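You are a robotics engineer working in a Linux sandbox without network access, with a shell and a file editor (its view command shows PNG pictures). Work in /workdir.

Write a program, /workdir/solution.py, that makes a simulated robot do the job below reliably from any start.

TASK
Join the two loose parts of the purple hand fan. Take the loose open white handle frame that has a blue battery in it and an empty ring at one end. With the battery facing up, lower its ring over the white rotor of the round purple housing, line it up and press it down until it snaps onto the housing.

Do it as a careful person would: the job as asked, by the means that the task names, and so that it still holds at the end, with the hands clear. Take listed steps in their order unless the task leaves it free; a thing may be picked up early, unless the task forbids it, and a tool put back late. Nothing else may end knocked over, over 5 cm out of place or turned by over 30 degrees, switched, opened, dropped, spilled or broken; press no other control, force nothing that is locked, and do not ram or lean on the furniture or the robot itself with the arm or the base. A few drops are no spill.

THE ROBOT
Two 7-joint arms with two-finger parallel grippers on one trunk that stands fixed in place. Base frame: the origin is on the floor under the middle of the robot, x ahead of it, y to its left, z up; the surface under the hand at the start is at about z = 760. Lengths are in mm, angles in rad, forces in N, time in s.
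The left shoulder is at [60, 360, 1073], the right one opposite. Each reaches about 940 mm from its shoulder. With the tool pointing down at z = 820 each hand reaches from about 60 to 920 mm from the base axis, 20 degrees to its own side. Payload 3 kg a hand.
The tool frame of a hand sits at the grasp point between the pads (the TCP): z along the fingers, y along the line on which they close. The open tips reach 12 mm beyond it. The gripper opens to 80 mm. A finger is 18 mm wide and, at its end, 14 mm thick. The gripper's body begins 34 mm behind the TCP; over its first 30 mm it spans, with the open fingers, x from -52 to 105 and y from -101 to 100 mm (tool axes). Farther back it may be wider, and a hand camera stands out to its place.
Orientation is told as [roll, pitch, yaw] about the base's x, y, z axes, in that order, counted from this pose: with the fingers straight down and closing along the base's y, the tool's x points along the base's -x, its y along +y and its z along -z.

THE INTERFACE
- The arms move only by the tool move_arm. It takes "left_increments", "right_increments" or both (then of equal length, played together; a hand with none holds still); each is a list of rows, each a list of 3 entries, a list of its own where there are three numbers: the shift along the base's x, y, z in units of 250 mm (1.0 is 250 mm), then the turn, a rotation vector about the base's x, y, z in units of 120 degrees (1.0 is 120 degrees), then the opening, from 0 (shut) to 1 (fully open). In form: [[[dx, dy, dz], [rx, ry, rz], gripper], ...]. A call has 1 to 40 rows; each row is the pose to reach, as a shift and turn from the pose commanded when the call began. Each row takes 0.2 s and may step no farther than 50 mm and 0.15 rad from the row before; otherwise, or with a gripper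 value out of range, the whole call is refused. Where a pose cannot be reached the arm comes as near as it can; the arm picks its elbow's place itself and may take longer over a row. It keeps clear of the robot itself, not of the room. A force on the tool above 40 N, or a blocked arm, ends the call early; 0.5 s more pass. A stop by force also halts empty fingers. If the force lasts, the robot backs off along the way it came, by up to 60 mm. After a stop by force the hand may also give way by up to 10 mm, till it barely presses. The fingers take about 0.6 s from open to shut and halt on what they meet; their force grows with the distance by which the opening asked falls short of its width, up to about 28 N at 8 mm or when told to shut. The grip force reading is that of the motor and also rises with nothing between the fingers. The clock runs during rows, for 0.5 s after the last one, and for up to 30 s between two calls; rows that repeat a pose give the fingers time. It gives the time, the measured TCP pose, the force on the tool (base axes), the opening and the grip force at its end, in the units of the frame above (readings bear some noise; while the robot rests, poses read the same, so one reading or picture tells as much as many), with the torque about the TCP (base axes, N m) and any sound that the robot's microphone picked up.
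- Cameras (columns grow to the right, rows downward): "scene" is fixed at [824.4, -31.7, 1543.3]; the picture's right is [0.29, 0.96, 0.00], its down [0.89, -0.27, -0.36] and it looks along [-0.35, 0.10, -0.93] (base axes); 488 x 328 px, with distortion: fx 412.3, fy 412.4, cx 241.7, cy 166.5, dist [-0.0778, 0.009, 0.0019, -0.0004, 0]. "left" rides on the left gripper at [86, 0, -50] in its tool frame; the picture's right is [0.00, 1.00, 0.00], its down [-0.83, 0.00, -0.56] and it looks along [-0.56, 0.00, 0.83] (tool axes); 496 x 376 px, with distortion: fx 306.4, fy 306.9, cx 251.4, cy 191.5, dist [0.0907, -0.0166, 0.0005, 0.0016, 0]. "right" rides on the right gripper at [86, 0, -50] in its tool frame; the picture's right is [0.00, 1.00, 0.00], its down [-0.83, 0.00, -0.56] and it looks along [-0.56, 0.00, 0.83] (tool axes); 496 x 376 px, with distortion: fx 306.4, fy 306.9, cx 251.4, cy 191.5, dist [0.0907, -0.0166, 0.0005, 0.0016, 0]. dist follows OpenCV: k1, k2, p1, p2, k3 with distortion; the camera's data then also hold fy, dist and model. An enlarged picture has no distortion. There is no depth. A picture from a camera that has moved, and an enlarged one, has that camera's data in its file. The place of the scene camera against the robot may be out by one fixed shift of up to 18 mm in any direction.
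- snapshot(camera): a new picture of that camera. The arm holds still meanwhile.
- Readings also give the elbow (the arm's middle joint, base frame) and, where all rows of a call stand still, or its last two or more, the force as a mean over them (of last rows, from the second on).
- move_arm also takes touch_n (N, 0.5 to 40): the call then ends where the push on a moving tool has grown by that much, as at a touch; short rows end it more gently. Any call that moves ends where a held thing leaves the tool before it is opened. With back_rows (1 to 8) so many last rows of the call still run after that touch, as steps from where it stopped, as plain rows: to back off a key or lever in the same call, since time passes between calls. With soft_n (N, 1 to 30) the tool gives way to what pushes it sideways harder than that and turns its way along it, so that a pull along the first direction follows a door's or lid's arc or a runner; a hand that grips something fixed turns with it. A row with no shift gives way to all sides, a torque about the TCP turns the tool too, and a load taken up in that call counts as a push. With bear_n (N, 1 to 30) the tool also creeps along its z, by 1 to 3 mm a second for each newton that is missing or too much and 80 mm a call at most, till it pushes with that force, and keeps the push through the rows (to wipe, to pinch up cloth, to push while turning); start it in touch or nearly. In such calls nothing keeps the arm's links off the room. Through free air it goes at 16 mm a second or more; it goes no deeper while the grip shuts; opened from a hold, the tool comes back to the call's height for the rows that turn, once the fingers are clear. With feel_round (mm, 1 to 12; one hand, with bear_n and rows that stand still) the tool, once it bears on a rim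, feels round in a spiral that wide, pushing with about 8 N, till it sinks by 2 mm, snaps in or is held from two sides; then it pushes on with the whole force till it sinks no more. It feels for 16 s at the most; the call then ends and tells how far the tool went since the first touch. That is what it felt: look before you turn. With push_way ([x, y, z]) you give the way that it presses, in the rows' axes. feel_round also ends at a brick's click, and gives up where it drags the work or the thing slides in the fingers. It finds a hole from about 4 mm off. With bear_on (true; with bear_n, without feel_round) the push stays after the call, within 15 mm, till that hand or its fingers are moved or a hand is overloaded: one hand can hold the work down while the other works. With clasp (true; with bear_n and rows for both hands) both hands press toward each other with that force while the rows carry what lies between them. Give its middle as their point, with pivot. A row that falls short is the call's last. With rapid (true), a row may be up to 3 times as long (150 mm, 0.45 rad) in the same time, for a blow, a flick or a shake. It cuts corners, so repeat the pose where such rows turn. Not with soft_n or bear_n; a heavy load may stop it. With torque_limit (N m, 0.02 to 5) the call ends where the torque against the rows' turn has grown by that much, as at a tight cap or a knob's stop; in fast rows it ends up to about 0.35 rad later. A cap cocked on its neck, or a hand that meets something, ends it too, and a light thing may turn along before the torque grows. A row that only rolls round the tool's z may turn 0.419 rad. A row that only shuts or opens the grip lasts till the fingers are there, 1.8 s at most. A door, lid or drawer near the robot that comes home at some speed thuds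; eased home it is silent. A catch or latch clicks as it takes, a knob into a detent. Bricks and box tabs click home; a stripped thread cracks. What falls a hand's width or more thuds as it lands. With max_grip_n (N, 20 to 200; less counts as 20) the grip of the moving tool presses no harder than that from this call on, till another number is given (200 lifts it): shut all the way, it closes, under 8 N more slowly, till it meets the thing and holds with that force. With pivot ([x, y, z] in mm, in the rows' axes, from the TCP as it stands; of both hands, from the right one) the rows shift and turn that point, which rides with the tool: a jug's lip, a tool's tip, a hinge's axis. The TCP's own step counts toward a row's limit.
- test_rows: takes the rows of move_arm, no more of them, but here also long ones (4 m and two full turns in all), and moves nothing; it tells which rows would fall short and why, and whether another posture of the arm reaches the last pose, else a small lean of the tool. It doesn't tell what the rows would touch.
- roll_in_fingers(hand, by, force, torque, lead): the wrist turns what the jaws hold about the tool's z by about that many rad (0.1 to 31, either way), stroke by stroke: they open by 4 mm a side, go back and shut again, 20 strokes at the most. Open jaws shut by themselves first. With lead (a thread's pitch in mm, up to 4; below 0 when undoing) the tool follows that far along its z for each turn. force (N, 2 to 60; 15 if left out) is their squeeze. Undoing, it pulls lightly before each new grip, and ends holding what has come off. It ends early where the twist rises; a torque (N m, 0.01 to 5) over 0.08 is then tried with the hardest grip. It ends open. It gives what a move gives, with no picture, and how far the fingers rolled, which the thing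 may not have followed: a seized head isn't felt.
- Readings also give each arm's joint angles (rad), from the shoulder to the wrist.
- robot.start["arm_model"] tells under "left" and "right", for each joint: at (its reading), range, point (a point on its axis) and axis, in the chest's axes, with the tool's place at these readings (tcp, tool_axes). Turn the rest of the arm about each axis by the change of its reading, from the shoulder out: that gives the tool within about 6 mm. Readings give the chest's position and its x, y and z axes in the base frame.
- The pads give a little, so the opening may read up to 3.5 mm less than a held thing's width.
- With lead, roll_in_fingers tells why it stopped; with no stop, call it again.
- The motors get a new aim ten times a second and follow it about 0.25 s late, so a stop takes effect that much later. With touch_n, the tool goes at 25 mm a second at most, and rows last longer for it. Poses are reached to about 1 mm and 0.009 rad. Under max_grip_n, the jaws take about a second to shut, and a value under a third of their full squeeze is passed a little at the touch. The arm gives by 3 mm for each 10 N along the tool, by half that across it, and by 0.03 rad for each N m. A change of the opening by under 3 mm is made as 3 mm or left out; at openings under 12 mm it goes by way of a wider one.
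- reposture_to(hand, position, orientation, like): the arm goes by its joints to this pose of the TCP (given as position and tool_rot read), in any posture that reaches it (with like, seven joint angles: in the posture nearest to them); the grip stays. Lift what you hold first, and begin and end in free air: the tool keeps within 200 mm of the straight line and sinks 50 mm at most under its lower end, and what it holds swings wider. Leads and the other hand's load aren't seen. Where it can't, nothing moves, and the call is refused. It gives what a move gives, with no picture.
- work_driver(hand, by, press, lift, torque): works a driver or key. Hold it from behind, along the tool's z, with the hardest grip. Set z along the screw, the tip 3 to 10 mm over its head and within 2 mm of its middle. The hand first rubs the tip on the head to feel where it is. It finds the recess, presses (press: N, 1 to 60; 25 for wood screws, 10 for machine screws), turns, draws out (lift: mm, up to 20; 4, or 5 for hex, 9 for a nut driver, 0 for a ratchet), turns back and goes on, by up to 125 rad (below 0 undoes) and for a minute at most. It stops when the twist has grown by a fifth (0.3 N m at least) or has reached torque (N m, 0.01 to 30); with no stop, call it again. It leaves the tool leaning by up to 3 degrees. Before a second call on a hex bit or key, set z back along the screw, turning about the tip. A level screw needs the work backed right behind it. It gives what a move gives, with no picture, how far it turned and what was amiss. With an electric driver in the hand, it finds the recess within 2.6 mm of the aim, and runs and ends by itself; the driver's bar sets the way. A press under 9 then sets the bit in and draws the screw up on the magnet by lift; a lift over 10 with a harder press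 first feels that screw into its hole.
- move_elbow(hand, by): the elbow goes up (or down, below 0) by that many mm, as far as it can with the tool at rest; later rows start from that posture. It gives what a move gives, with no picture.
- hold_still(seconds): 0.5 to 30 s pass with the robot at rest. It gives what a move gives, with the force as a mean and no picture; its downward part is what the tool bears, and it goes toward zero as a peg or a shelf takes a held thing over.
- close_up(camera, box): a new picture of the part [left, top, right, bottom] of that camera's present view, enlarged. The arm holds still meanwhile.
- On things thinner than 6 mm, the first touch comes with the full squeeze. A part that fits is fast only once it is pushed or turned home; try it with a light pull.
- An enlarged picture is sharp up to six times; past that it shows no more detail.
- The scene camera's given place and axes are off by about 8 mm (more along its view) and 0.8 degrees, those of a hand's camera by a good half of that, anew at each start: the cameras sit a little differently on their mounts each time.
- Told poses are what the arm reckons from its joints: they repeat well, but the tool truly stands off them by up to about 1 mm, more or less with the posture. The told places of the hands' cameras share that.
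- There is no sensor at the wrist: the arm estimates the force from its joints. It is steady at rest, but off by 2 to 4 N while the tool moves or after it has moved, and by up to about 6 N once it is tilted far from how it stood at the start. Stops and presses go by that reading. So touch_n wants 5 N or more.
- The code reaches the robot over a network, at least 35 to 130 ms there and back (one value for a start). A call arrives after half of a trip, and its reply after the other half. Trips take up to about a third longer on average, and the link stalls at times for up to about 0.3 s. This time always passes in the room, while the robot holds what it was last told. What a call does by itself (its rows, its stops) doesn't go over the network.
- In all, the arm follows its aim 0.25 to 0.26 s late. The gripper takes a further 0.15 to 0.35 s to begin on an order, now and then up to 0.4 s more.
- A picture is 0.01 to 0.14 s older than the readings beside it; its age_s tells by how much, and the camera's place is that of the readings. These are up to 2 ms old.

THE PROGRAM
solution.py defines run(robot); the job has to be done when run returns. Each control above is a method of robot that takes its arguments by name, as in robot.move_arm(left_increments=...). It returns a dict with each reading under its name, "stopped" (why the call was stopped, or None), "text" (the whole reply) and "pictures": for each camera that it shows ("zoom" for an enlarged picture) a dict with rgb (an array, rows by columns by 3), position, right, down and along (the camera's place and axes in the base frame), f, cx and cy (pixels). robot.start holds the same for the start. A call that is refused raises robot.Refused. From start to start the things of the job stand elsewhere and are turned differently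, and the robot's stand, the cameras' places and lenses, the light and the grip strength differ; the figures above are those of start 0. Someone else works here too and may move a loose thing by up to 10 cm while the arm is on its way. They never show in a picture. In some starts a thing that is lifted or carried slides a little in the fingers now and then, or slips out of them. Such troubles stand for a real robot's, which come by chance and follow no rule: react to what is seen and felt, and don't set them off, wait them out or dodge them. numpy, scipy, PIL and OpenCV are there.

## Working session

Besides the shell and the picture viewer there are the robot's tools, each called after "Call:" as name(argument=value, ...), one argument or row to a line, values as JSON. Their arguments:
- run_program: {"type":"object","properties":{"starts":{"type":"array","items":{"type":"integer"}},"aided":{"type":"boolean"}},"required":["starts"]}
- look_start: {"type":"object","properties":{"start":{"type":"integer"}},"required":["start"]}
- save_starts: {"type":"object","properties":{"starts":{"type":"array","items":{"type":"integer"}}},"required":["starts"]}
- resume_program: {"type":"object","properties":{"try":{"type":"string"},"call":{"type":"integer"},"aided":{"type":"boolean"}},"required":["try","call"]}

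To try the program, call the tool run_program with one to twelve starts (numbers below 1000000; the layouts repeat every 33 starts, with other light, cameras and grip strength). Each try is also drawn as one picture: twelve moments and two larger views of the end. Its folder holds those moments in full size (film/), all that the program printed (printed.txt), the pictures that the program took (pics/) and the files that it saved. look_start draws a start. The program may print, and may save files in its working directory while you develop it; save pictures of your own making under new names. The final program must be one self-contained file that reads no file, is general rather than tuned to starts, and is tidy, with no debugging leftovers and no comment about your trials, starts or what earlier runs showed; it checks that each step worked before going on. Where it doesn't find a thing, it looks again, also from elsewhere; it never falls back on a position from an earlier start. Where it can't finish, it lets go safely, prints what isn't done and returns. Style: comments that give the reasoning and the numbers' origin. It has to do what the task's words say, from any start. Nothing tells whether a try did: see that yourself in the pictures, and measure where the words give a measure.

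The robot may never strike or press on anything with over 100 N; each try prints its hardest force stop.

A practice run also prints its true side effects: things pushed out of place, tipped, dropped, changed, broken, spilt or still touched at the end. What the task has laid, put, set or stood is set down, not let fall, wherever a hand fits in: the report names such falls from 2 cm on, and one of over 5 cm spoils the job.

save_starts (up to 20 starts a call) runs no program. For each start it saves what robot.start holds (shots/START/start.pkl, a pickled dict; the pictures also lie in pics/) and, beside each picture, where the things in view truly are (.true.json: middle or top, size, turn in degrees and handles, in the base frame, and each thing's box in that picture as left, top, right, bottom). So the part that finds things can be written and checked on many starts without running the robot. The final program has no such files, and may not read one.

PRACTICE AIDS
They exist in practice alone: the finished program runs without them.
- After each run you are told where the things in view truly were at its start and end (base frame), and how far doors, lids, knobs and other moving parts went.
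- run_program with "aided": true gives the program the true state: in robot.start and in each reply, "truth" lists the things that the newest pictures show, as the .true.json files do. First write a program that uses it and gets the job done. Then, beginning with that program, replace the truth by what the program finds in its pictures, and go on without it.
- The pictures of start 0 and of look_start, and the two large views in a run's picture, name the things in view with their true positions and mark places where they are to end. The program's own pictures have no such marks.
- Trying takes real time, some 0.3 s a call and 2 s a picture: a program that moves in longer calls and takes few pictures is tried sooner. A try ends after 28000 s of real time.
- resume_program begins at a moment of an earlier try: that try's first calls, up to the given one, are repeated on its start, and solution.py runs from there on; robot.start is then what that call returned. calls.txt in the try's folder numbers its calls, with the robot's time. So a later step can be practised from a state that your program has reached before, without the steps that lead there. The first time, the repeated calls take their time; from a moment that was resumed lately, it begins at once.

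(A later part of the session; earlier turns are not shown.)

```bash
cd /workdir; cat dev/src/p6_plan.py dev/src/p5_map.py
```

```text
# ---------------------------------------------------------------------------------- planning

NARROW, WIDE = 46.0, 74.0         # openings: round the handle or the rotor; round the housing
GRIP_AT = 56.0                    # behind the frame's button, and the whole ring stays in view
SEAT_Z = 14.0                     # height of the frame's floor with its ring in the housing
HOVER_Z = ROTOR_Z + 10
LEANS = RAD([0, 7, 14, 20, -7, -13])    # any more and the hand's body meets the battery or rotor
FOOTPRINT = np.concatenate([circle(RING_OUT, RING_FOOT)[::3], block(np.linspace(25, TAIL, 12), [-17, 0, 17], [0])])

Hold = namedtuple("Hold", "arm lean at")                   # how a hand holds the frame
Shift = namedtuple("Shift", "arm grip path")               # the housing's way to a better place
Plan = namedtuple("Plan", "cost shift hold direct")


def hand_points(opening):
    """The undersides of fingers, body and camera, in the tool's axes."""
    def fingers(ys, z):
        ys = opening / 2 + np.array(ys)
        return block([-9, -3, 3, 9], np.r_[ys, -ys], [z])
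    return np.concatenate([fingers([2, 8, 14], FINGER_TIP), fingers([20], -10), fingers([28], -25),
                           block(np.linspace(-40, 40, 11), np.linspace(-101, 101, 26), [-34]),
                           block(np.linspace(72, 105, 5), np.linspace(-22, 22, 6), [-34])])


def holding(frame, hold):
    """The stance that holds the frame's side walls, the fingertips 3.5 mm over its floor."""
    height = 3.5 + FINGER_TIP * np.cos(hold.lean) + 9 * abs(np.sin(hold.lean))
    return Stance(place(frame, [hold.at, 0, height]), heading(frame), hold.lean + pitch_of(frame))


def lifted(pose, mm):
    return Pose(pose.p + mm * UP, pose.R)


def shifted(housing, angle, slide):
    """The housing swung round its cooling plate and slid toward it.

    The plate trails on its leads. It hardly turns or moves while the housing swings by up to 50
    degrees about a point 28 mm toward it, and goes up to 38 mm away from it or 20 mm nearer.
    """
    return nudge(housing, np.r_[slide * way(PLATE_WAY), 0, 0, angle], 28 * way(PLATE_WAY))


class Planner:
    # Once let go, the handle slopes from the housing down to the table.
    HANDLE = block(np.linspace(36, TAIL, 20), np.linspace(-WALL_OUT, WALL_OUT, 7), [0])
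    HANDLE[:, 2] = SEAT_Z * (TAIL - HANDLE[:, 0]) / (TAIL - RIM_OUT)

    def __init__(self, arms, table_map, housing, frame):
        self.arms, self.map, self.housing, self.frame = arms, table_map, housing, frame
        self.in_things = table_map.obstacles(4)
        self.near_things = table_map.obstacles(14)
        self.in_things_or_housing = table_map.obstacles(4, housing=housing)
        self.in_things_or_frame = table_map.obstacles(4, frame=frame)

    def hand_cost(self, arm, stance, opening, depth_in):
        if depth_in(place(stance.pose, hand_points(opening))) > -2:
            return np.inf
        return arm.strain(stance) + abs(stance.pitch) * (6 if stance.pitch > 0 else 20)

    def room_cost(self, housing):
        """How badly the handle would lie on a housing that stands like this."""
        handle = place(housing, self.HANDLE)
        cost = 60 * (self.in_things(handle) > 5) + 12 * (self.near_things(handle) > 5)
        # The tail has to come down on the table, and the housing has to stand on it.
        inside = self.map.inside[self.map.cells(place(housing, [[TAIL - 4, 0, 0], [95, 0, 0], [0, 0, 0]]))]
        return cost + 12 * (inside[0] < 8) + 60 * (inside[1] < 8) + 100 * (inside[2] < 24)

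    def pick_cost(self, frame, hold):
        return self.hand_cost(hold.arm, holding(frame, hold), NARROW, self.in_things_or_housing)

    def press(self, housing):
        """The best (cost, arm, stance) for two fingertips on the ring, left and right of the rotor."""
        options = []
        for arm in self.arms:
            for angle in RAD([0, 25, -25, 180, 155, -155]):
                for pitch in RAD([0, 8, 16]):
                    yaw = heading(housing) + angle
                    # A leaning finger touches with its corner, which belongs over the ring's middle.
                    tip = housing.p + (SEAT_Z + RING_Z) * UP
                    p = tip - Stance(tip, yaw, pitch).pose.R @ [-7 * (pitch > 0), 0, FINGER_TIP]
                    stance = Stance(p, yaw, pitch)
                    cost = self.hand_cost(arm, stance, NARROW, self.in_things) + 0.5 * abs(np.sin(angle))
                    options.append((cost + 0.3 * (np.cos(angle) < 0), arm, stance))
        return min(options, key=lambda option: option[0])

    def shift(self, goal):
        """The best (cost, Shift) that takes the housing by its wall, clear of the notch."""
        change = chain(inverse(self.housing), goal)
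        pivot = 28 * way(PLATE_WAY)
        step = np.r_[place(change, pivot) - pivot, 0, 0, heading(change)]
        path = [nudge(self.housing, step * k, pivot) for k in np.linspace(0, 1, 7)]
        if any(self.in_things_or_frame(place(pose, circle(RIM_OUT, 3))) > 5 for pose in path[1:]):
            return np.inf, None
        options = []
        for arm in self.arms:
            for angle in RAD([0, 25, -25, 180, 155, -155]):
                for pitch in RAD([0, 10, -10]):
                    stances = [Stance(pose.p + RIM_Z * UP, heading(self.housing) + step[5] * k + angle, pitch)
                               for pose, k in zip(path, np.linspace(0, 1, 7))]
                    cost = max(self.hand_cost(arm, s, WIDE, self.in_things_or_frame) for s in stances[::3])
                    options.append((cost, Shift(arm, stances[0], stances)))
        return min(options, key=lambda option: option[0])

    def best_hold(self, housing):
        """(cost, Hold, whether the frame can be taken straight from where it lies)."""
        options = []
        for hold in [Hold(arm, lean, GRIP_AT) for arm in self.arms for lean in LEANS]:
            seat, hover = (holding(lifted(housing, z), hold) for z in (SEAT_Z, HOVER_Z))
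            cost = max(self.hand_cost(hold.arm, seat, NARROW, self.in_things), hold.arm.strain(hover))
            if np.isfinite(cost):
                fetch = self.pick_cost(self.frame, hold)
                options.append((cost + min(fetch, 12), hold, fetch < 12))
        return min(options, key=lambda option: option[0], default=(np.inf, None, False))

    def plan(self, home):
        """The cheapest way to join the parts; the housing stays within safe moves from home."""
        moved = np.linalg.norm(self.housing.p - home.p) > 5     # then only real need moves it again
        places = [(0, None)] + [(6 + 24 * moved + 5 * abs(angle) + abs(slide) / 10, shifted(home, angle, slide))
                                for angle in RAD(np.arange(-50, 51, 10)) for slide in (0, -13, -26, -38, 10, 20)]
        places = [(cost + self.room_cost(goal or self.housing), goal) for cost, goal in places]
        best = Plan(58, None, None, False)
        for cost, goal in sorted(places, key=lambda entry: entry[0]):
            if cost >= best.cost:
                break
            hold_cost, hold, direct = self.best_hold(goal or self.housing)
            cost, shift = cost + hold_cost, None
            if cost < best.cost:
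                cost += self.press(goal or self.housing)[0]
            if cost < best.cost and goal:
                shift_cost, shift = self.shift(goal)
                cost += shift_cost
            if cost < best.cost:
                best = Plan(cost, shift, hold, direct)
        return best if best.hold else None

    def any_holds(self):
        """The ways to pick the frame up where it lies, the easiest first."""
        holds = [Hold(arm, lean, at) for arm in self.arms for lean in LEANS[:4] for at in (GRIP_AT, 70, 84)]
        costs = [self.pick_cost(self.frame, hold) + abs(hold.at - GRIP_AT) / 50 for hold in holds]
        return [holds[k] for k in np.argsort(costs) if np.isfinite(costs[k])]

    def resting_place(self, frame, holds, keep_off):
        """A bare spot near the frame where all these holds are easy, keep_off from the housing."""
        footprint = np.concatenate([block(np.linspace(-34, TAIL + 6, 24), np.linspace(-32, 32, 9), [0]),
                                    block([GRIP_AT - 12, GRIP_AT + 12], [-44, 44], [0])])
        # The frame balances at about 76 mm along it, so the last 25 mm may hang over the table's edge.
        support = block([-RING_OUT, TAIL - 25, TAIL + 10], [-WALL_OUT, WALL_OUT], [0])
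        empty = self.map.bare | (self.map.inside < 6)
        middle_now = place(frame, [65, 0, 0])
        middles = level_grid(middle_now, 400, 15, self.map.table).reshape(-1, 3)
        options = []
        for angle in RAD(np.arange(-165, 181, 15)):
            R = turn("z", heading(frame) + angle)
            origins = middles - R @ [65, 0, 0]
            inside = self.map.inside[self.map.cells(origins[:, None] + support @ R.T)]
            origins, inside = (a[inside[:, :4].min(1) > 4] for a in (origins, inside))
            points = origins[:, None] + footprint @ R.T
            free = (empty[self.map.cells(points)].mean(1) > 0.99) & (self.near_things(points) < 0)
            free &= np.linalg.norm(points - self.housing.p, axis=2).min(1) > keep_off
            costs = (np.linalg.norm((origins + R @ [65, 0, 0] - middle_now)[:, :2], axis=1) / 60 + abs(angle)
                     + 3 * (1 - ramp(inside.min(1), 0, 15)))
            options += [(cost, Pose(origin, R)) for cost, origin in zip(costs[free], origins[free])]
        best = (np.inf, None)
        for cost, pose in sorted(options, key=lambda option: option[0]):
            if cost >= best[0]:
                break
            for hold in holds:
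                cost += self.pick_cost(pose, hold) - abs(hold.lean) * 6 if cost < best[0] else 0
            if cost < best[0]:
                best = (cost, pose)
        return best[1]
# ------------------------------------------------------------------ what stands on the table

STEREO_CELL = 1.5
TALLEST = 70.0                    # a whole fan, the tallest thing near the parts


def stereo_points(views, table):
    """Points of the things in the first view, from views taken side by side and looking down.

    The pictures are laid flat on the table; whatever stands above it then appears shifted from
    one to the next, by more the higher it is. Only outlines and patterns give points.
    """
    eye = views[0].camera.p
    grid = level_grid(eye, 300, STEREO_CELL, table)
    size = grid.shape[1::-1]
    flats = [view.lay_flat(grid) for view in views]
    detail = [cv2.GaussianBlur(rgb, (0, 0), 0.7) - cv2.GaussianBlur(rgb, (0, 0), 3) for rgb, _ in flats]
    usable = [ndimage.binary_erosion(known, iterations=5).astype(np.float32) for _, known in flats]
    # Even steps in that shift, from the floor to about 130 mm over the table.
    shifts = np.arange(-0.68, 0.5, 0.0125)
    costs = []
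    for shift in shifts:
        height = (eye[2] - table) * shift / (1 + shift)
        total, count = 0, 1e-3
        for view, image, ok in zip(views[1:], detail[1:], usable[1:]):
            other = view.camera.p
            near, far = (1 - height / (e[2] - table) for e in (eye, other))
            origin = other + (eye + (grid[0, 0] - eye) * near - other) / far
            offset = (origin - grid[0, 0]) / STEREO_CELL
            warp = np.array([[near / far, 0, offset[0]], [0, near / far, offset[1]]])
            image, ok = (cv2.warpAffine(a, warp, size, flags=cv2.INTER_LINEAR | cv2.WARP_INVERSE_MAP)
                         for a in (image, ok))
            total = total + ok * cv2.transform(cv2.absdiff(image, detail[0]), np.ones((1, 3)))
            count = count + ok
        costs.append(np.where(count > 1.9, cv2.GaussianBlur(total, (0, 0), 1.7), np.inf))
    costs = np.array(costs)
    best = np.clip(costs.argmin(0), 1, len(shifts) - 2)
    before, least, after = (np.minimum(np.take_along_axis(costs, best[None] + k, 0)[0], 1e6) for k in (-1, 0, 1))
    costs[np.abs(np.arange(len(shifts))[:, None, None] - best) <= 4] = np.inf
    rival = costs.min(0)
    sure = (usable[0] > 0) & (np.maximum(before, after) < 1e6) & np.isfinite(rival) & (rival > 1.35 * least + 2)
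    fine = np.clip((before - after) / (2 * (before - 2 * least + after) + 1e-6), -0.5, 0.5)
    shift = shifts[best] + 0.0125 * fine
    # A true surface has neighbours at its height; a chance match has not.
    agree = sum(np.roll(sure, d, (0, 1)) & (np.abs(np.roll(shift, d, (0, 1)) - shift) < 0.02)
                for d in np.ndindex(5, 5) for d in [(d[0] - 2, d[1] - 2)])
    # The motor's red lead is limp and belongs to the housing.
    red, blue = tints(flats[0][0])
    lead = ndimage.binary_dilation((red > 0.1) & (red > blue + 0.2), iterations=4)
    # The mat beside an outline borrows its shift, so it is left out.
    keep = sure & (agree >= 12) & ~lead & ~is_mat(*flats[0])
    return eye + (grid[keep] - eye) / (1 + shift[keep, None])


def is_mat(rgb, known):
    """The green of the table's mat; a sheen pales it but keeps its hue."""
    hue, saturation, _ = cv2.split(cv2.cvtColor(cv2.GaussianBlur(rgb, (0, 0), 0.6) / 255, cv2.COLOR_RGB2HSV))
    greenish = known & (np.abs(hue - 150) < 32) & (saturation > 0.12)
    return greenish & (np.abs(hue - np.median(hue[greenish])) < 22) if greenish.any() else greenish


class TableMap:
    """Heights over the table, where its mat is bare, and how far it reaches; without the parts."""
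    CELL = 2.0

    def __init__(self, surveys, table, housing, frame):
        self.table = table
        self.grid = level_grid((650, 0), (550, 900), self.CELL, table)
        self.heights = np.zeros(self.grid.shape[:2], np.float32)
        self.bare = np.zeros(self.grid.shape[:2], bool)
        measured = np.zeros_like(self.bare)
        for views in surveys:
            points = stereo_points(views, table)
            np.maximum.at(self.heights, self.cells(points), points[:, 2] - table)
            flats = [view.lay_flat(self.grid) for view in views]
            self.bare |= np.any([is_mat(*flat) for flat in flats], 0)
            measured |= ndimage.binary_erosion(np.all([known for _, known in flats], 0), iterations=8)
        # Nothing tall floats over bare mat: such a point is a chance match.
        self.heights[(self.heights > 22) & (ndimage.uniform_filter(self.bare * 1., 9) > 0.9)] = 0
        self.heights = np.minimum(self.heights, TALLEST)
        own = ndimage.distance_transform_edt(self.parts(housing, frame) == 0) * self.CELL < 12
        self.heights[own] = 0
        self.bare |= own & self.mat_outline()
        self.inside = ndimage.distance_transform_edt(self.mat_outline()) * self.CELL
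        self.heights[ndimage.binary_opening(~measured & ~self.bare & (self.inside > 8), iterations=2)] = TALLEST
        # Thin things that stick out of a tall one, like a fan's wire loop, count as part of it.
        near_tall = ndimage.distance_transform_edt(self.heights < 16) * self.CELL < 30
        self.heights = np.maximum(self.heights, 12 * (near_tall & ~self.bare & (self.heights > 3)))

    def mat_outline(self):
        labels, _ = ndimage.label(ndimage.binary_opening(self.bare, iterations=4))
        large = (np.bincount(labels.ravel()) > 1500)[labels] & (labels > 0)
        mask = np.zeros(self.bare.shape, np.uint8)
        if large.any():
            cv2.fillConvexPoly(mask, cv2.convexHull(cv2.findNonZero(large.astype(np.uint8))), 1)
        return mask > 0

    def cells(self, points):
        index = np.round((points - self.grid[0, 0]) / self.CELL).astype(int)
        return tuple(np.clip(index[..., k], 0, n - 1) for k, n in zip((1, 0), self.heights.shape))

    def parts(self, housing=None, frame=None):
        """Heights of the two parts alone."""
        heights = np.zeros_like(self.heights)
        shapes = [(frame, circle(RING_OUT, 0), RING_Z),
                  (frame, block([0, TAIL], [-WALL_OUT, WALL_OUT], [0]), BATTERY_Z),
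                  (housing, circle(RIM_OUT, 0), RIM_Z), (housing, circle(ROTOR_R, 0), ROTOR_Z)]
        for pose, corners, top in shapes:
            if pose is not None:
                rows, columns = self.cells(place(pose, corners))
                cv2.fillConvexPoly(heights, cv2.convexHull(np.stack([columns, rows], 1).astype(np.int32)), top)
        return heights

    def obstacles(self, margin, housing=None, frame=None):
        """A function that tells how deep the worst of some points lies in something."""
        reach = 2 * int(margin / self.CELL) + 1
        heights = cv2.dilate(np.maximum(self.heights, self.parts(housing, frame)),
                             cv2.getStructuringElement(cv2.MORPH_ELLIPSE, (reach, reach)))
        heights[heights < 7] = -np.inf            # lower than the map's noise can tell from flat
        return lambda points: np.max(heights[self.cells(points)] + self.table - points[..., 2], -1)
```

```bash
cd /workdir; cat dev/src/p2_coarse.py dev/src/p3_fit.py
```

```text
# ------------------------------------------------------------- rough search, seen from above

SEARCH_CELL = 2.0


def around(image, radius):
    """For every cell, the image's values at 16 places on a circle round it."""
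    shifts = circle(radius / SEARCH_CELL, 0, np.arange(16) * np.pi / 8)
    return np.array([cv2.warpAffine(image, np.array([[1, 0, -x], [0, 1, -y]]), image.shape[::-1])
                     for x, y, _ in shifts])


def blur(image, mm):
    return cv2.GaussianBlur(image, (0, 0), mm / SEARCH_CELL)


def peaks(score, least):
    """The best cells, each at least 20 mm from a better one."""
    found = []
    score = score.copy()
    while len(found) < 8 and score.max() > least:
        row, column = np.unravel_index(score.argmax(), score.shape)
        found.append((float(score[row, column]), (row, column)))
        cv2.circle(score, (int(column), int(row)), int(20 / SEARCH_CELL), 0, -1)
    return found


def housing_guesses(view, middle, half, table):
    """(score, pose) of white rotors that stand in a darker, purple ring on the green mat."""
    lift = 32                                     # between the rim and the rotor's top
    grid = level_grid(middle, half, SEARCH_CELL, table + lift)
    rgb, known = view.lay_flat(grid)
    rgb *= known[..., None]
    light = rgb.mean(-1)
    red, blue = tints(rgb)
    core, core_red, core_blue = blur(light, 7) + 1, blur(red, 7), blur(blue, 7)
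    gap = 1 - np.sort(around(light, 23), 0)[11] / core
    beyond = 1 - np.sort(around(light, 37), 0)[11] / core
    # Colours are judged against the rotor's, which cancels the camera's cast.
    bluer = around(blue, 25).mean(0) - core_blue
    redder = around(red, 25).mean(0) - core_red
    green = np.minimum(core_red - around(red, 44) - 0.12, core_blue - around(blue, 44) + 0.05)
    mat = np.sort(green, 0)[10]
    score = (np.clip(gap, 0, 1) * ramp(beyond, 0.1, 0.3) * ramp(bluer, 0, 0.12)
             * ramp(redder, -0.25, -0.08) * ramp(mat, -0.06, 0.02) * ramp(core, 70, 140)
             * ramp(-np.hypot(core_red, core_blue), -0.35, -0.2))
    return [(value, Pose(grid[at] - lift * UP, np.eye(3))) for value, at in peaks(score, 0.03)]


def frame_guesses(view, middle, half, table):
    """(score, pose) of white rings with green inside that have a blue battery beside them."""
    grid = level_grid(middle, half, SEARCH_CELL, table + RING_Z)
    rgb, known = view.lay_flat(grid)
    rgb *= known[..., None]
    light = rgb.mean(-1)
    red, blue = tints(rgb)
    darker = np.maximum(blur(light, 7), around(light, 34))
    contrast = np.clip(1 - darker / (around(light, 25) + 1), -0.1, 0.5).mean(0)
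    score = contrast * ramp(-blur(red + blue, 7), 0.05, 0.2)

    angles = RAD(np.arange(0, 360, 2))
    along = np.arange(BATTERY_FROM + 6, BATTERY_TO - 5, 4)
    strips = [block(along, ys, [0]) for ys in ([-5, 0, 5], [-17, -15], [15, 17])]
    guesses = []
    for value, at in peaks(score, 0.15):
        blueness = []
        for strip in strips:
            colours, _ = view.lay_flat(grid[at] + np.array([strip @ turn("z", a).T for a in angles]))
            strip_red, strip_blue = tints(colours)
            blueness.append(np.mean(np.minimum(strip_blue - strip_red, 3 * strip_blue), 1))
        battery = blueness[0] - np.maximum(np.maximum(blueness[1], blueness[2]), 0)
        k = battery.argmax()
        if battery[k] > 0.25:
            guesses.append((value * ramp(battery[k], 0, 0.8),
                            Pose(grid[at] - RING_Z * UP, turn("z", angles[k]))))
    return sorted(guesses, key=lambda guess: -guess[0])
# ------------------------------------------------------------------- fitting outlines closely
# Both parts have narrow, level top faces that are lighter than what lies beside them. An edge
# model has rows (point, outward), where outward leads from such a face across its edge.

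def arc_edge(r, z, outward, *spans):
    """Arcs given in degrees from the part's x axis, on both of its sides."""
    angles = RAD(np.concatenate([np.arange(a, b, 3.) for a, b in spans]))
    angles = np.r_[angles, -angles]
    return np.stack([circle(r, z, angles), circle(outward, 0, angles)], 1)


def side_edge(xs, y, z, outward):
    """Lines along the part's x axis, on both of its sides."""
    return np.array([[[x, side * y, z], [0, side * outward, 0]] for x in xs for side in (1, -1)], float)


RIM_EDGES = np.concatenate([arc_edge(RIM_IN, RIM_Z, -1, (44, 180)), arc_edge(RIM_OUT, RIM_Z, 1, (44, 180))])
NOTCH_EDGES = np.array([[r * way(side * NOTCH_HALF) + RIM_Z * UP, way(side * (NOTCH_HALF - np.pi / 2))]
                        for r in np.linspace(RIM_IN + 0.6, RIM_OUT - 0.4, 6) for side in (1, -1)])
HOUSING_EDGES = np.concatenate([RIM_EDGES, NOTCH_EDGES])
RING_EDGES = np.concatenate([arc_edge(RING_IN, RING_Z, -1, (22, 180)),
                             arc_edge(RING_STEP, RING_Z, 1, (18, 34), (80, 122), (152, 176)),
                             arc_edge(RING_OUT, RING_Z, 1, (44, 54), (129, 143))])
WALL_XS = np.r_[28:42:3, 52:95:3]              # clips widen the walls between these stretches
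FRAME_EDGES = np.concatenate([arc_edge(RING_IN, RING_Z, -1, (22, 180)), side_edge(WALL_XS, WALL_OUT, WALL_Z, 1),
                              side_edge(WALL_XS, WALL_IN, WALL_Z, -1)])
LEDGE_EDGES = arc_edge(RING_OUT, LEDGE_Z, 1, (60, 180))

Fit = namedtuple("Fit", "pose share count")   # share of the count of visible points that fit


def nudge(pose, step, pivot):
    """The pose shifted by step[:3] and turned by step[3:] about pivot, all in its own axes."""
    R = Rotation.from_rotvec(step[3:6]).as_matrix()
    return chain(pose, Pose(step[:3] + pivot - R @ pivot, R))


def lightness(view, sigma):
    """Red plus blue: high on white and on purple, low on the green mat."""
    return cv2.GaussianBlur(view.rgb[..., 0] + view.rgb[..., 2], (0, 0), sigma) + 20


def pixels_per_mm(view, point):
    return view.focal[0] / ((point - view.camera.p) @ view.camera.R[:, 2])


def edge_contrast(view, light, points, outward):
    """How much lighter it is just inside than just outside (0 where unseen); any shape."""
    inside, outside = (view.project(points + k * outward).reshape(len(points), -1, 2) for k in (-0.9, 0.9))
    a, b = view.sample(light, inside), view.sample(light, outside)
    seen = np.minimum(view.sample(view.clear, inside), view.sample(view.clear, outside)) > 0.99
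    return (np.clip((a - b) / (a + b + 1), -0.15, 0.15) * seen).reshape(points.shape[:-1])


def search_pose(view, edges, pose, spans):
    """The best of all shifts (up to spans[:3]) and turns (spans[3:]) about the top face."""
    edges = edges[::max(1, len(edges) // 90) | 1]
    pivot = edges[0, 0] * UP
    light = lightness(view, 0.4 * pixels_per_mm(view, place(pose, pivot)) + 0.3)
    strides = (1.0, 1.0, 2.0, RAD(3), RAD(3), RAD(1))
    ticks = [np.linspace(-s, s, 2 * int(np.ceil(s / d)) + 1) for s, d in zip(spans, strides)]
    shifts = block(*ticks[:3])
    best = (-np.inf, pose)
    for angles in block(*ticks[3:]):
        turned = nudge(pose, np.r_[0, 0, 0, angles], pivot)
        points = place(turned, edges[:, 0]) + (shifts @ pose.R.T)[:, None]
        score = edge_contrast(view, light, points, edges[:, 1] @ turned.R.T).sum(1) - np.abs(angles).sum() / 5
        if score.max() > best[0]:
            best = (score.max(), Pose(turned.p + pose.R @ shifts[score.argmax()], turned.R))
    return best[1]


def find_edges(view, light, pose, edges, reach):
    """Per model point: its pixel, the edge's normal, how far off the real edge is, and if found."""
    points, outward = place(pose, edges[:, 0]), edges[:, 1] @ pose.R.T
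    pixels = view.project(points)
    tangent = view.project(points + 0.1 * np.cross(pose.R[:, 2], outward)) - pixels
    tangent /= np.linalg.norm(tangent, axis=1, keepdims=True) + 1e-9
    normal = tangent[:, ::-1] * [-1, 1]               # seen from above, this points outward
    offsets = np.linspace(-reach - 1, reach + 1, 8 * int(reach + 1) + 1)
    spacing = offsets[1] - offsets[0]
    line = pixels[:, None] + offsets[:, None] * normal[:, None]
    profile = sum(view.sample(light, line + k * tangent[:, None]) for k in (-1, 0, 1))
    drop = -ndimage.gaussian_filter1d(profile, 0.4 / spacing, 1, order=1) / spacing
    drop /= profile.max(1, keepdims=True) + 1
    is_peak = (drop[:, 1:-1] >= drop[:, :-2]) & (drop[:, 1:-1] > drop[:, 2:])
    k = np.argmax(is_peak * drop[:, 1:-1] * np.exp(-(offsets[1:-1] / reach) ** 2), 1) + 1
    rows = np.arange(len(k))
    before, at, after = drop[rows, k - 1], drop[rows, k], drop[rows, k + 1]
    offset = offsets[k] + spacing * np.clip((before - after) / (2 * (before - 2 * at + after) - 1e-9), -1, 1)
    return pixels, normal, offset, is_peak[rows, k - 1] & (at > 0.012)


def fit_pose(view, edges, pose, spread, expected=None):
    """Robust least squares on the edges; spread is how far the pose may be from the expected."""
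    pivot = edges[0, 0] * UP
    expected = expected or pose
    scale = pixels_per_mm(view, place(pose, pivot))
    light = lightness(view, max(0.6, 0.15 * scale))
    points, outward = place(pose, edges[:, 0]), edges[:, 1] @ pose.R.T
    edges = edges[view.sees(points - outward) & view.sees(points + 1.5 * outward)]
    if len(edges) < 30:
        return Fit(pose, 0., len(edges))
    off = chain(inverse(expected), pose)
    # The seventh unknown: by how many pixels light faces look wider than they are.
    step = np.r_[place(off, pivot) - pivot, Rotation.from_matrix(off.R).as_rotvec(), 0]
    stiffness = np.diag(1 / np.square([*spread, 0.4]))
    for reach in (1.2, 1.0, 0.7, 0.5, 0.4, 0.4):
        reach = max(reach * scale, 1.5)
        pose = nudge(expected, step, pivot)
        pixels, normal, offset, found = find_edges(view, light, pose, edges, reach)
        slopes = np.array([np.sum((view.project(place(nudge(expected, step + 1e-4 * d, pivot), edges[:, 0]))
                                   - pixels) * normal, 1) / 1e-4 + d[6] for d in np.eye(7)]).T
        offset -= step[6]
        change = np.zeros(7)
        for _ in range(4):
            miss = offset - slopes @ change
            # Neighbouring points err alike, so each counts as if it were 0.6 mm uncertain.
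            weight = found / (1 + (2.5 * miss / reach) ** 2) / (0.6 * scale) ** 2
            change = np.linalg.solve(slopes.T * weight @ slopes + stiffness,
                                     slopes.T * weight @ offset - stiffness @ step)
        step = step + change
    fitting = found & (np.abs(offset - slopes @ change) < max(0.25 * scale, 0.7))
    return Fit(nudge(expected, step, pivot), fitting.mean(), len(edges))


def past_rotor(view, housing, edges):
    """The edges that the rotor does not hide from this camera."""
    eye = place(inverse(housing), view.camera.p)
    points = edges[:, 0]
    free = np.ones(len(edges), bool)
    # Toward its top the blades are narrow and mostly leave the view free.
    for z, radius in np.linspace((RIM_Z, ROTOR_R + 2), (ROTOR_Z, ROTOR_R - 5), 5):
        crossing = points + (eye - points) * ((z - points[:, 2]) / (eye[2] - points[:, 2]))[:, None]
        free &= np.hypot(crossing[:, 0], crossing[:, 1]) > radius
    return edges[free]


def search_notch(view, guess, shift):
    """From straight above: the place and turn at which the rim fits, and the sill in its notch."""
    light = lightness(view, 0.4 * pixels_per_mm(view, guess.p) + 0.3)
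    angles = RAD(np.arange(0, 360, 4))
    across = np.arange(-shift - 2, shift + 2.5)
    places = guess.p + block(across, across, np.arange(-shift, shift + 1, 2))
    outer, inner, sill = (edge_contrast(view, light, places[:, None] + circle(r, z, angles), circle(out, 0, angles))
                          for r, z, out in ((RIM_OUT, RIM_Z, 1), (RIM_IN, RIM_Z, -1), (RIM_OUT, SILL_Z, 1)))
    rim = outer + inner / 2
    width = int(2 * NOTCH_HALF / angles[1]) | 1
    score = rim.sum(1, keepdims=True) + width * ndimage.uniform_filter1d(sill - rim, width, 1, mode="wrap")
    at, k = np.unravel_index(score.argmax(), score.shape)
    return Pose(places[at], turn("z", angles[k]))


def fit_housing(view, guess, shift, notch_known):
    """The standing housing, up to shift from the guess; None if it is not there."""
    if notch_known:
        pose = search_pose(view, past_rotor(view, guess, RIM_EDGES), guess, (shift + 2, shift + 2, shift, 0, 0, 0))
    else:
        pose = search_notch(view, guess, shift)
    edges, spread = past_rotor(view, pose, HOUSING_EDGES), (shift, shift, shift, 0.003, 0.003, 0.05)
    pose = fit_pose(view, edges, pose, spread, Pose(guess.p, pose.R)).pose
    pose = search_pose(view, NOTCH_EDGES, pose, (0, 0, 0, 0, 0, RAD(8)))
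    fit = fit_pose(view, edges, pose, spread, Pose(guess.p, pose.R))
    return fit if fit.share > 0.62 and fit.count > 45 else None


def fit_frame(view, guess, shift, tilt, edges=None):
    """The frame, up to shift and tilt from the guess; None if it is not there."""
    if edges is None:
        # The ledge round the ring is its outline, except where its side faces the camera.
        sight = unit(place(inverse(guess), view.camera.p))
        edges = np.concatenate([FRAME_EDGES, LEDGE_EDGES[LEDGE_EDGES[:, 1] @ sight < 0.2]])
    pose = search_pose(view, edges, guess, (shift + 2, shift + 2, shift, 0, tilt, RAD(3)))
    fit = fit_pose(view, edges, pose, (shift, shift, shift, 0.003 + tilt / 2, 0.003 + tilt, 0.05), guess)
    return fit if fit.share > 0.5 and fit.count > 80 else None


def fit_held_frame(view, guess):
    """The ring in front of the camera. The jaws let it slide and tip, but not roll or swing."""
    spread = (5, 3, 5, 0.01, 0.1, 0.01)
    fit = fit_pose(view, RING_EDGES, guess, spread)
    for spans in ((4, 3, 4, 0, RAD(3), 0), (12, 1, 24, 0, RAD(21), 0)):
        if fit.share < 0.75:
            other = fit_pose(view, RING_EDGES, search_pose(view, RING_EDGES, guess, spans), spread)
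            fit = max(fit, other, key=lambda f: f.share * f.count)
    return fit if fit.share > 0.5 and fit.count > 80 else None


class Mounts:
    """How the hand cameras truly sit and how high the table is, from all sightings so far.

    A part that stands still must come out at one place from every side. That is linear in the
    cameras' small shifts and turns, the table's height and the places of the parts.
    """

    def __init__(self):
        self.offsets = {"left": np.zeros(6), "right": np.zeros(6)}
        self.table = TABLE_Z
        self.sightings = []

    def correct(self, view):
        view.camera = nudge(view.told, self.offsets[view.side], np.zeros(3))
        return view

    def knows(self, side):
        return any(seen[0][0] == side for seen in self.sightings)

    def learn(self, views, poses, height):
        """Take in one part's poses as fitted in several views; height is that of its top face."""
        self.sightings.append([(view.side, view.told, place(inverse(view.camera), pose.p + height * UP), height)
                               for view, pose in zip(views, poses)])
        n = 13 + 2 * len(self.sightings)
        # Told errors of a hand camera: about 4.5 mm and 0.45 degrees in all.
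        rows = [np.eye(13, n) / np.r_[[3.] * 3, [0.005] * 3, [3.] * 3, [0.005] * 3, 1.][:, None]]
        values = [np.zeros(13)]
        for k, seen in enumerate(self.sightings):
            for side, told, point, top in seen:
                row = np.zeros((3, n))
                at = 6 * (side == "right")
                row[:, at:at + 6] = np.hstack([-np.eye(3), np.cross(np.eye(3), point)])
                row[:, [13 + 2 * k, 14 + 2 * k, 12]] = told.R.T
                # Distance comes from apparent size and is less sure than direction.
                distance = np.linalg.norm(point)
                ray = np.outer(point, point) / distance ** 2
                weight = (np.eye(3) - ray) / 0.4 + ray / (0.3 + 0.004 * distance)
                rows.append(weight @ row)
                values.append(weight @ (point + (told.p - (TABLE_Z + top) * UP) @ told.R))
        rows, values = np.vstack(rows), np.concatenate(values)
        solution = np.linalg.lstsq(rows, values, rcond=None)[0]
        if np.abs(rows @ solution - values)[-3 * len(views):].max() > 5:
            self.sightings.pop()
            raise Trouble("a part moved between two pictures")
        self.offsets = {"left": solution[:6], "right": solution[6:12]}
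        self.table = TABLE_Z + solution[12]
        yaws = np.array([heading(chain(chain(self.correct_told(view), inverse(view.camera)), pose))
                         for view, pose in zip(views, poses)])
        return Pose(np.r_[solution[-2:], self.table], turn("z", np.angle(np.exp(1j * yaws).sum())))

    def correct_told(self, view):
        return nudge(view.told, self.offsets[view.side], np.zeros(3))
```

```bash
cd /workdir; cat dev/x_debug.py; cat dev/lg.sh; cat dev/t_crop.py; cat dev/t_fits.py; cat dev/summ.py; ls; ls runs 2>/dev/null | tail -30
```

```text
# ---- DEBUG wrappers (dev only)
import pickle as _pk, time as _time
np.set_printoptions(precision=2,suppress=True,linewidth=200)
_LOG=[]; _T0=_time.process_time()
def _show(P): return np.r_[P.p,np.degrees(Rotation.from_matrix(P.R).as_euler('xyz'))]
_f=open('log.txt','w')
def _log(*a):
    print(*a,file=_f); _f.flush()
def _pv(v):
    d=dict(v.__dict__); d['rgb']=d['rgb'].astype('u1'); d['clear']=d['clear']>0; d['told']=tuple(d['told']); d['camera']=tuple(d['camera']); return d
def _wrapfit(name):
    g=globals()[name]
    def w(view,guess,*a,**k):
        r=g(view,guess,*a,**k)
        _log('  ',name,'guess',_show(guess),'->',r and (_show(r.pose),round(float(r.share),2),r.count))
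        _LOG.append((name,_pv(view),tuple(guess),a,r and (tuple(r.pose),r.share,r.count)))
        return r
    globals()[name]=w
for _n in ('fit_housing','fit_frame','fit_held_frame'): _wrapfit(_n)
_LAST={}
def _wrapm(cls,name,post=None):
    g=getattr(cls,name)
    def w(self,*a,**k):
        if not post: _log(name,'t',_LAST.get('t'),'cpu',round(_time.process_time()-_T0))
        r=g(self,*a,**k)
        if post: post(self,r,*a,**k)
        return r
    setattr(cls,name,w)
for _n in ('look_round','survey','inspect_housing','shift_housing','pick_frame','put_frame_down','seat_ring','line_up','let_go','press_ring','clear_hands','carry','pass_frame_on','holds_to_a_pull'): _wrapm(Job,_n)
def _truth(rep):
    return ' '.join(f"{t['name'][:5]}{t['centre']}/{t['yaw']}/{t['tilt']}" for t in rep.get('truth') or [] if t['name'] in ('motor housing',) or (t['name']=='handle frame' and t['centre'][0]<870 and abs(t['centre'][0]-879)>2))
def _pplay(self,r,stances,opening,**k):
    _LAST['t']=self.reading['time']; j=_LAST.get('job')
    _log('     move',self.side[0],len(stances),stances[-1].p,np.degrees(stances[-1][1:]),'err',self.tool.p-stances[-1].p,'F',self.read('ft_force'),'gap',self.read('finger_gap'),'q3',self.read('joint angles')[2],'q7',self.read('joint angles')[6],r or '',self.reading.get('heard') or '',
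         ('ring-h',_show(chain(inverse(j.housing),j.carried()))) if j and j.held and np.linalg.norm((j.carried().p-j.housing.p)[:2])<10 else '',_truth(self.reading))
    if r=='out of reach': _log([l for l in self.reading['text'].split('\n') if 'out of reach' in l])
_wrapm(Arm,'play',_pplay)
_wrapm(Mounts,'learn',lambda s,r,*a:_log('   learn',_show(r),'L',s.offsets['left']*[1,1,1,57,57,57],'R',s.offsets['right']*[1,1,1,57,57,57],'table',round(s.table,2)))
def _pplan(s,r,home):
    _log('  PLAN',r and (round(float(r.cost),1),r.hold.arm.side,round(np.degrees(r.hold.lean)),r.direct,r.shift and (r.shift.arm.side,r.shift.path[-1].p-r.shift.path[0].p,round(np.degrees(r.shift.path[-1].yaw-r.shift.path[0].yaw)),round(np.degrees(r.shift.grip.pitch)))),'room',s.room_cost(s.housing))
    j=_LAST['job']; _LOG.append(('plan',[[_pv(x) for x in v.views] for v in j.surveys],j.table,tuple(s.housing),s.frame and tuple(s.frame),tuple(home)))
_wrapm(Planner,'plan',_pplan)
_wrapm(Planner,'resting_place',lambda s,r,*a:_log('  REST',r and _show(r)))
_wrapm(Job,'__init__',lambda s,r,*a:_LAST.update(job=s))
_run=run
def run(robot):
    try: _run(robot)
    finally:
        _log('end t',_LAST.get('t'),'cpu',round(_time.process_time()-_T0)); _pk.dump(_LOG,open('log.pkl','wb'))
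#!/bin/bash
# lg.sh RUNDIR  -> compact log
sed 's/array//g; s/np\.//g; s/  */ /g; s/motor\[[^ ]* [^ ]* [^ ]*//; s/ F \[[^]]*\]//; s/ err \[[^]]*\]//; s/; the commanded pose is now the measured one//' /workdir/runs/$1/log.txt
exec(open('dev/lib.py').read())
# t_crop RUN half_mm idx... : enlarged crops round the fitted/guessed part
n=sys.argv[1]; half=float(sys.argv[2]); L=runlog(n); ims=[]
for i in [int(a) for a in sys.argv[3:]]:
    name,d,g,a,r=L[i]; v=unview(d); P=Pose(*(r[0] if r else g)); c=place(P,[5,0,20]); px=v.project(c); h=half*pixels_per_mm(v,c); S=210/h
    M=np.array([[S,0,210-S*px[0]],[0,S,210-S*px[1]]]); im=cv2.warpAffine(v.rgb[...,::-1].astype('u1'),M,(420,420),flags=cv2.INTER_CUBIC)
    cv2.putText(im,str(i),(4,16),0,.5,(0,255,255)); ims.append(im)
mont(ims,min(len(ims),3))
exec(open('dev/lib.py').read())
n=sys.argv[1]; L=runlog(n)
idx=[int(a) for a in sys.argv[2:]]
if not idx:
    for i,e in enumerate(L): print(i,e[0],'' if e[0]=='plan' else e[4] and (show(Pose(*e[4][0])),round(float(e[4][1]),2),e[4][2]))
ims=[]
for i in idx:
    name,d,g,a,r=L[i]; v=unview(d); E={'fit_housing':HOUSING_EDGES,'fit_frame':FRAME_EDGES,'fit_held_frame':RING_EDGES}[name]
    S=2 if len(idx)<=2 else 1
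    im=draw(v,Pose(*g),E,S,(255,0,0))
    if r: im=draw(v,Pose(*r[0]),E,S,(0,0,255),im)
    cv2.putText(im,str(i),(4,16),0,.5,(0,255,255)); ims.append(im)
if ims: mont(ims,min(len(ims),3))
import sys,glob,re,os
a,b=int(sys.argv[1]),int(sys.argv[2])
for d in sorted(glob.glob('/workdir/runs/*_start*')):
    n=int(os.path.basename(d).split('_')[0])
    if not a<=n<=b or not os.path.exists(d+'/log.txt'): continue
    T=open(d+'/log.txt').read().split('\n')
    steps=''.join({'look_round':'|L','survey':'','inspect_housing':'i','shift_housing':'SHIFT','pick_frame':'p','put_frame_down':'d','seat_ring':'S','line_up':'u','let_go':'g','press_ring':'P','clear_hands':'c','pass_frame_on':'RELAY','holds_to_a_pull':'PULL'}.get(l.split(' ')[0],'') for l in T)
    plans=[re.sub(r'np\.|array|_| +(?=[ \]])','',l.strip()[5:]) for l in T if 'PLAN' in l]
    sh={}
    for l in T:
        m=re.match(r'\s+(fit_\w+) .*-> (None|.*, ([0-9.]+), (\d+)\))',l)
        if m: sh.setdefault(m[1][4:],[]).append(float(m[3]) if m[3] else -1)
    print(os.path.basename(d),steps,plans[0] if plans else '',{k:min(v) for k,v in sh.items()},T[-2])
    for l in T:
        if 'out of reach' in l and 'move' in l: print('     OOR',l[:80])
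__pycache__
dev
pics
runs
shots
solution.py
start0
021_start2
021_start3
021_start4
021_start5
021_start6
021_start7
022_start0
022_start1
022_start3
022_start4
022_start5
022_start6
023_start10
023_start11
023_start2
023_start3
023_start4
023_start5
023_start7
023_start8
024_start12
024_start13
024_start14
024_start15
024_start16
024_start17
024_start18
024_start4
025_start10
025_start17
```

```bash
cd /workdir; dev/lg.sh 025_start10 | head -70
```

```text
look_round t None cpu 0
survey t None cpu 1
 move l 12 [ 576.83 548.11 1030. ] [20. 0.] gap 80.0 q3 -0.243 q7 -0.014 
 move r 8 [ 673.34 -181.56 1070.38] [-30. 34.14] gap 80.0 q3 0.11 q7 0.716  handl[793.0, 14.0, 771.0]/-135.0/0
 move r 3 [ 644.45 -234.15 1070.38] [-30. 34.14] gap 80.0 q3 0.082 q7 0.616  handl[793.0, 14.0, 771.0]/-135.0/0
 move r 3 [ 620.75 -152.67 1070.38] [-30. 34.14] gap 80.0 q3 0.129 q7 0.728  handl[793.0, 14.0, 771.0]/-135.0/0
inspect_housing t 8.4 cpu 1
 move r 8 [ 691.34 -191.56 861.36] [-30. 34.14] gap 80.0 q3 0.091 q7 0.588  handl[793.0, 14.0, 771.0]/-135.0/0
 fit_housing guess [ 654. -170. 760. 0. 0. 0.] -> (([ 653.25, -168.54, 764.05, 0. , 0.01, -132.87]), 1.0, 196)
 move r 17 [ 660.02 -163.98 872.4 ] [45. 10.] gap 80.0 q3 0.164 q7 -0.33  handl[793.0, 14.0, 771.0]/-135.0/0
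 fit_housing guess [ 653.25 -168.54 764.05 0. 0.01 -132.87] -> (([ 655.98, -162.72, 766. , -0.04, 0.05, -132.81]), 0.98, 178)
 learn [ 650.64 -162.36 760.6 0. 0. -132.82] L [0. 0. 0. 0. 0. 0.] R [ 3.74 -4.97 3.3 0.13 0.09 -0. ] table 760.6
survey t 15.6 cpu 3
 move r 14 [ 576.83 -548.11 1030.6 ] [-20. 0.] gap 80.0 q3 -0.147 q7 -0.005 
 move l 18 [ 778.03 57.85 1070.98] [90. 34.14] gap 80.0 q3 0.127 q7 1.674  handl[793.0, 14.0, 771.0]/-135.0/0
 move l 3 [ 722.47 35.2 1070.98] [90. 34.14] gap 80.0 q3 0.147 q7 1.655  handl[793.0, 14.0, 771.0]/-135.0/0
 move l 3 [ 755.38 113.41 1070.98] [90. 34.14] gap 80.0 q3 0.115 q7 1.564  handl[793.0, 14.0, 771.0]/-135.0/0
survey t 26.9 cpu 3
survey t 26.9 cpu 3
 PLAN (5.3, 'left', 7, True_, None) room 0
pick_frame t 26.9 cpu 7
 move l 20 [760.57 41.88 971.18] [-40.59 0. ] gap 80.0 q3 0.25 q7 -0.204  handl[793.0, 14.0, 771.0]/-135.0/0
 move l 18 [764.91 -18.05 887.57] [-150. 34.14] gap 80.0 q3 0.187 q7 -1.524  handl[793.0, 14.0, 771.0]/-135.0/0
 move l 18 [791.13 15.02 852.11] [-226. 19.] gap 80.0 q3 0.656 q7 -3.257  handl[793.0, 14.0, 771.0]/-135.0/0
 fit_frame guess [830.03 -25.27 760.6 0. 0. 134. ] -> (([828.49, -20.61, 757.37, -0.01, -0.06, 135. ]), 0.84, 266)
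 fit_frame guess [830.03 -25.27 760.6 0. 0. 134. ] -> (([829.85, -21.82, 757.75, 0. , -0.05, 134.91]), 0.86, 266)
 learn [828.35 -22.63 760.32 0. 0. 134.97] L [ 1.47 1.05 -2.46 -0.02 0.07 0. ] R [ 3.81 -5.03 3.57 0.13 0.1 -0. ] table 760.32
 move l 3 [788.78 16.99 806.83] [-225.03 7. ] gap 45.9 q3 0.593 q7 -3.283  handl[793.0, 14.0, 771.0]/-135.0/0
 move l 6 [788.78 16.99 776.83] [-225.03 7. ] gap 45.9 q3 0.578 q7 -3.29  handl[793.0, 14.0, 771.0]/-135.0/0
 move l 5 [788.78 16.99 776.83] [-225.03 7. ] gap 32.9 q3 0.578 q7 -3.288  handl[792.0, 13.0, 771.0]/-135.0/0
carry t 51.2 cpu 9
 move l 20 [ 622.85 -192.43 828.62] [-137.94 7. ] gap 32.5 q3 0.353 q7 -1.421  handl[633.0, -183.0, 820.0]/-47.0/41
 move l 3 [ 613.09 -204.74 832.11] [-132.82 7. ] gap 32.5 q3 0.342 q7 -1.333 ('ring-h', ([-0.23, 1.1 , 55.33, 0.23, 0.12, -0.56]))  handl[623.0, -195.0, 823.0]/-43.0/41
line_up t 57.0 cpu 9
 fit_held_frame guess [ 651.61 -162.93 815.93 0.23 0.12 -133.38] -> None
clear_hands t 57.0 cpu 10
 move l 2 [ 613.09 -204.74 832.11] [-132.82 7. ] gap 32.5 q3 0.342 q7 -1.333 ('ring-h', ([-0.31, 1.03, 55.43, 0.23, 0.12, -0.56]))  handl[623.0, -195.0, 823.0]/-43.0/41
 REST None
 REST [ 791.61 22.17 760.6 0. 0. -133.38]
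put_frame_down t 58.5 cpu 13
carry t 58.5 cpu 13
 move l 20 [753.15 -18.54 791.26] [-133.38 7. ] gap 32.9 q3 0.321 q7 -1.534 stopped in row 16 (left hand): the force on the tool passed its limit at 52 N (the readings are from after the stop)  handl[731.0, -56.0, 816.0]/-43.0/9
end t 65.7 cpu 13
```

```bash
cd /workdir; cat dev/lib.py; python dev/t_fits.py 25.10; python dev/t_fits.py 25.10 5; ls runs/025_start10 runs/025_start10/*/ | head -60
```

```text
import json,glob,os,sys,numpy as np,cv2
for f in sorted(glob.glob('/workdir/dev/src/p[1-6]_*.py')): exec(open(f).read())
np.set_printoptions(precision=2,suppress=True,linewidth=200)
def load(path):
    c=json.load(open(path+'.json')); c['rgb']=cv2.imread(path+'.png')[...,::-1].copy()
    for k in ('position','right','down','along','dist'):
        if k in c: c[k]=np.array(c[k],float)
    return c
MOUNT_R=np.array([[0,1,0],[-.8277,0,-.5613],[-.5613,0,.8277]]).T
def tool_of(v):
    R=v.told.R@MOUNT_R.T; return Pose(v.told.p-R@[86,0,-50],R)
def draw(v,pose,edges,S=2,col=(0,0,255),im=None):
    if im is None:
        im=cv2.resize((v.rgb[...,::-1]*(0.4+0.6*v.clear[...,None])).astype('u1'),None,fx=S,fy=S,interpolation=cv2.INTER_CUBIC)
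    for p in v.project(place(pose,edges[:,0])): cv2.circle(im,tuple(np.round((p+.5)*S-.5).astype(int).tolist()),1 if S>1 else 0,col,-1)
    return im
def mont(ims,cols,out='/workdir/dev/m.png'):
    ims=[cv2.resize(i,ims[0].shape[1::-1]) for i in ims]; ims+=[ims[0]*0]*(-len(ims)%cols); cv2.imwrite(out,np.vstack([np.hstack(ims[i:i+cols]) for i in range(0,len(ims),cols)]))
def show(P): return np.r_[P.p,np.degrees(Rotation.from_matrix(P.R).as_euler('xyz'))]
import pickle
def unview(d):
    v=View.__new__(View); v.__dict__.update(d); v.rgb=d['rgb'].astype('f4'); v.clear=d['clear'].astype('f4'); v.told=Pose(*d['told']); v.camera=Pose(*d['camera']); return v
def runlog(n):
    return pickle.load(open(glob.glob(('/workdir/runs/%03d_*/log.pkl'%n if isinstance(n,int) else '/workdir/runs/%03d_start%s/log.pkl'%(int(n.split('.')[0]),n.split('.')[1])))[0],'rb'))
from collections import namedtuple
Survey = namedtuple("Survey", "middle views parts")
class FakeRobot:
    def __init__(s,n): s.start=pickle.load(open('/workdir/shots/%d/start.pkl'%n,'rb'))
def unplan(e):
    _,sv,table,h,f,home=e
    return [[unview(x) for x in vs] for vs in sv],table,Pose(*h),f and Pose(*f),Pose(*home)
def mapim(M,sv,h,f,S=2,box=(450,1050,-600,600)):
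    rgb=np.zeros(M.grid.shape,'f4')
    for s in sv:
        a,k=s[0].lay_flat(M.grid); rgb[k]=a[k]
    hm=cv2.applyColorMap(np.clip(M.heights*3.5,0,255).astype('u1'),cv2.COLORMAP_JET)
    hm[(M.heights<7)]=60; hm[(M.heights<7)&M.bare]=(0,110,0); hm[(M.inside==0)&(M.heights<7)]=0
    ph=M.parts(h,f)>0; hm[ph&~ndimage.binary_erosion(ph)]=255
    r0,c0=M.cells(np.array([box[0],box[2],0.])); r1,c1=M.cells(np.array([box[1],box[3],0.]))
    cr=lambda a: cv2.resize(np.ascontiguousarray(a[r0:r1,c0:c1].transpose(1,0,2)),None,fx=S,fy=S,interpolation=cv2.INTER_NEAREST)
    return np.vstack([cr(rgb[...,::-1].astype('u1')),cr(hm)])
0 fit_housing (array([ 653.25, -168.54,  764.05,    0.  ,    0.01, -132.87]), 1.0, 196)
1 fit_housing (array([ 655.98, -162.72,  766.  ,   -0.04,    0.05, -132.81]), 0.98, 178)
2 plan 
3 fit_frame (array([828.49, -20.61, 757.37,  -0.01,  -0.06, 135.  ]), 0.84, 266)
4 fit_frame (array([829.85, -21.82, 757.75,   0.  ,  -0.05, 134.91]), 0.86, 266)
5 fit_held_frame None
runs/025_start10:
calls.txt
film
film.png
log.pkl
log.txt
pics
printed.txt
solution.py

runs/025_start10/film/:
00_0s.png
01_6s.png
02_11s.png
03_20s.png
04_26s.png
05_35s.png
06_35s.png
07_44s.png
08_49s.png
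09_56s.png
10_66s.png
11_66s.png

runs/025_start10/pics/:
000_left.json
000_left.png
000_right.json
000_right.png
000_scene.json
000_scene.png
004_right.json
004_right.png
006_right.json
006_right.png
008_right.json
008_right.png
010_zoom.json
010_zoom.png
013_zoom.json
013_zoom.png
017_left.json
017_left.png
020_left.json
020_left.png
022_left.json
022_left.png
026_left.json
026_left.png
029_left.json
029_left.png
037_left.json
037_left.png
```

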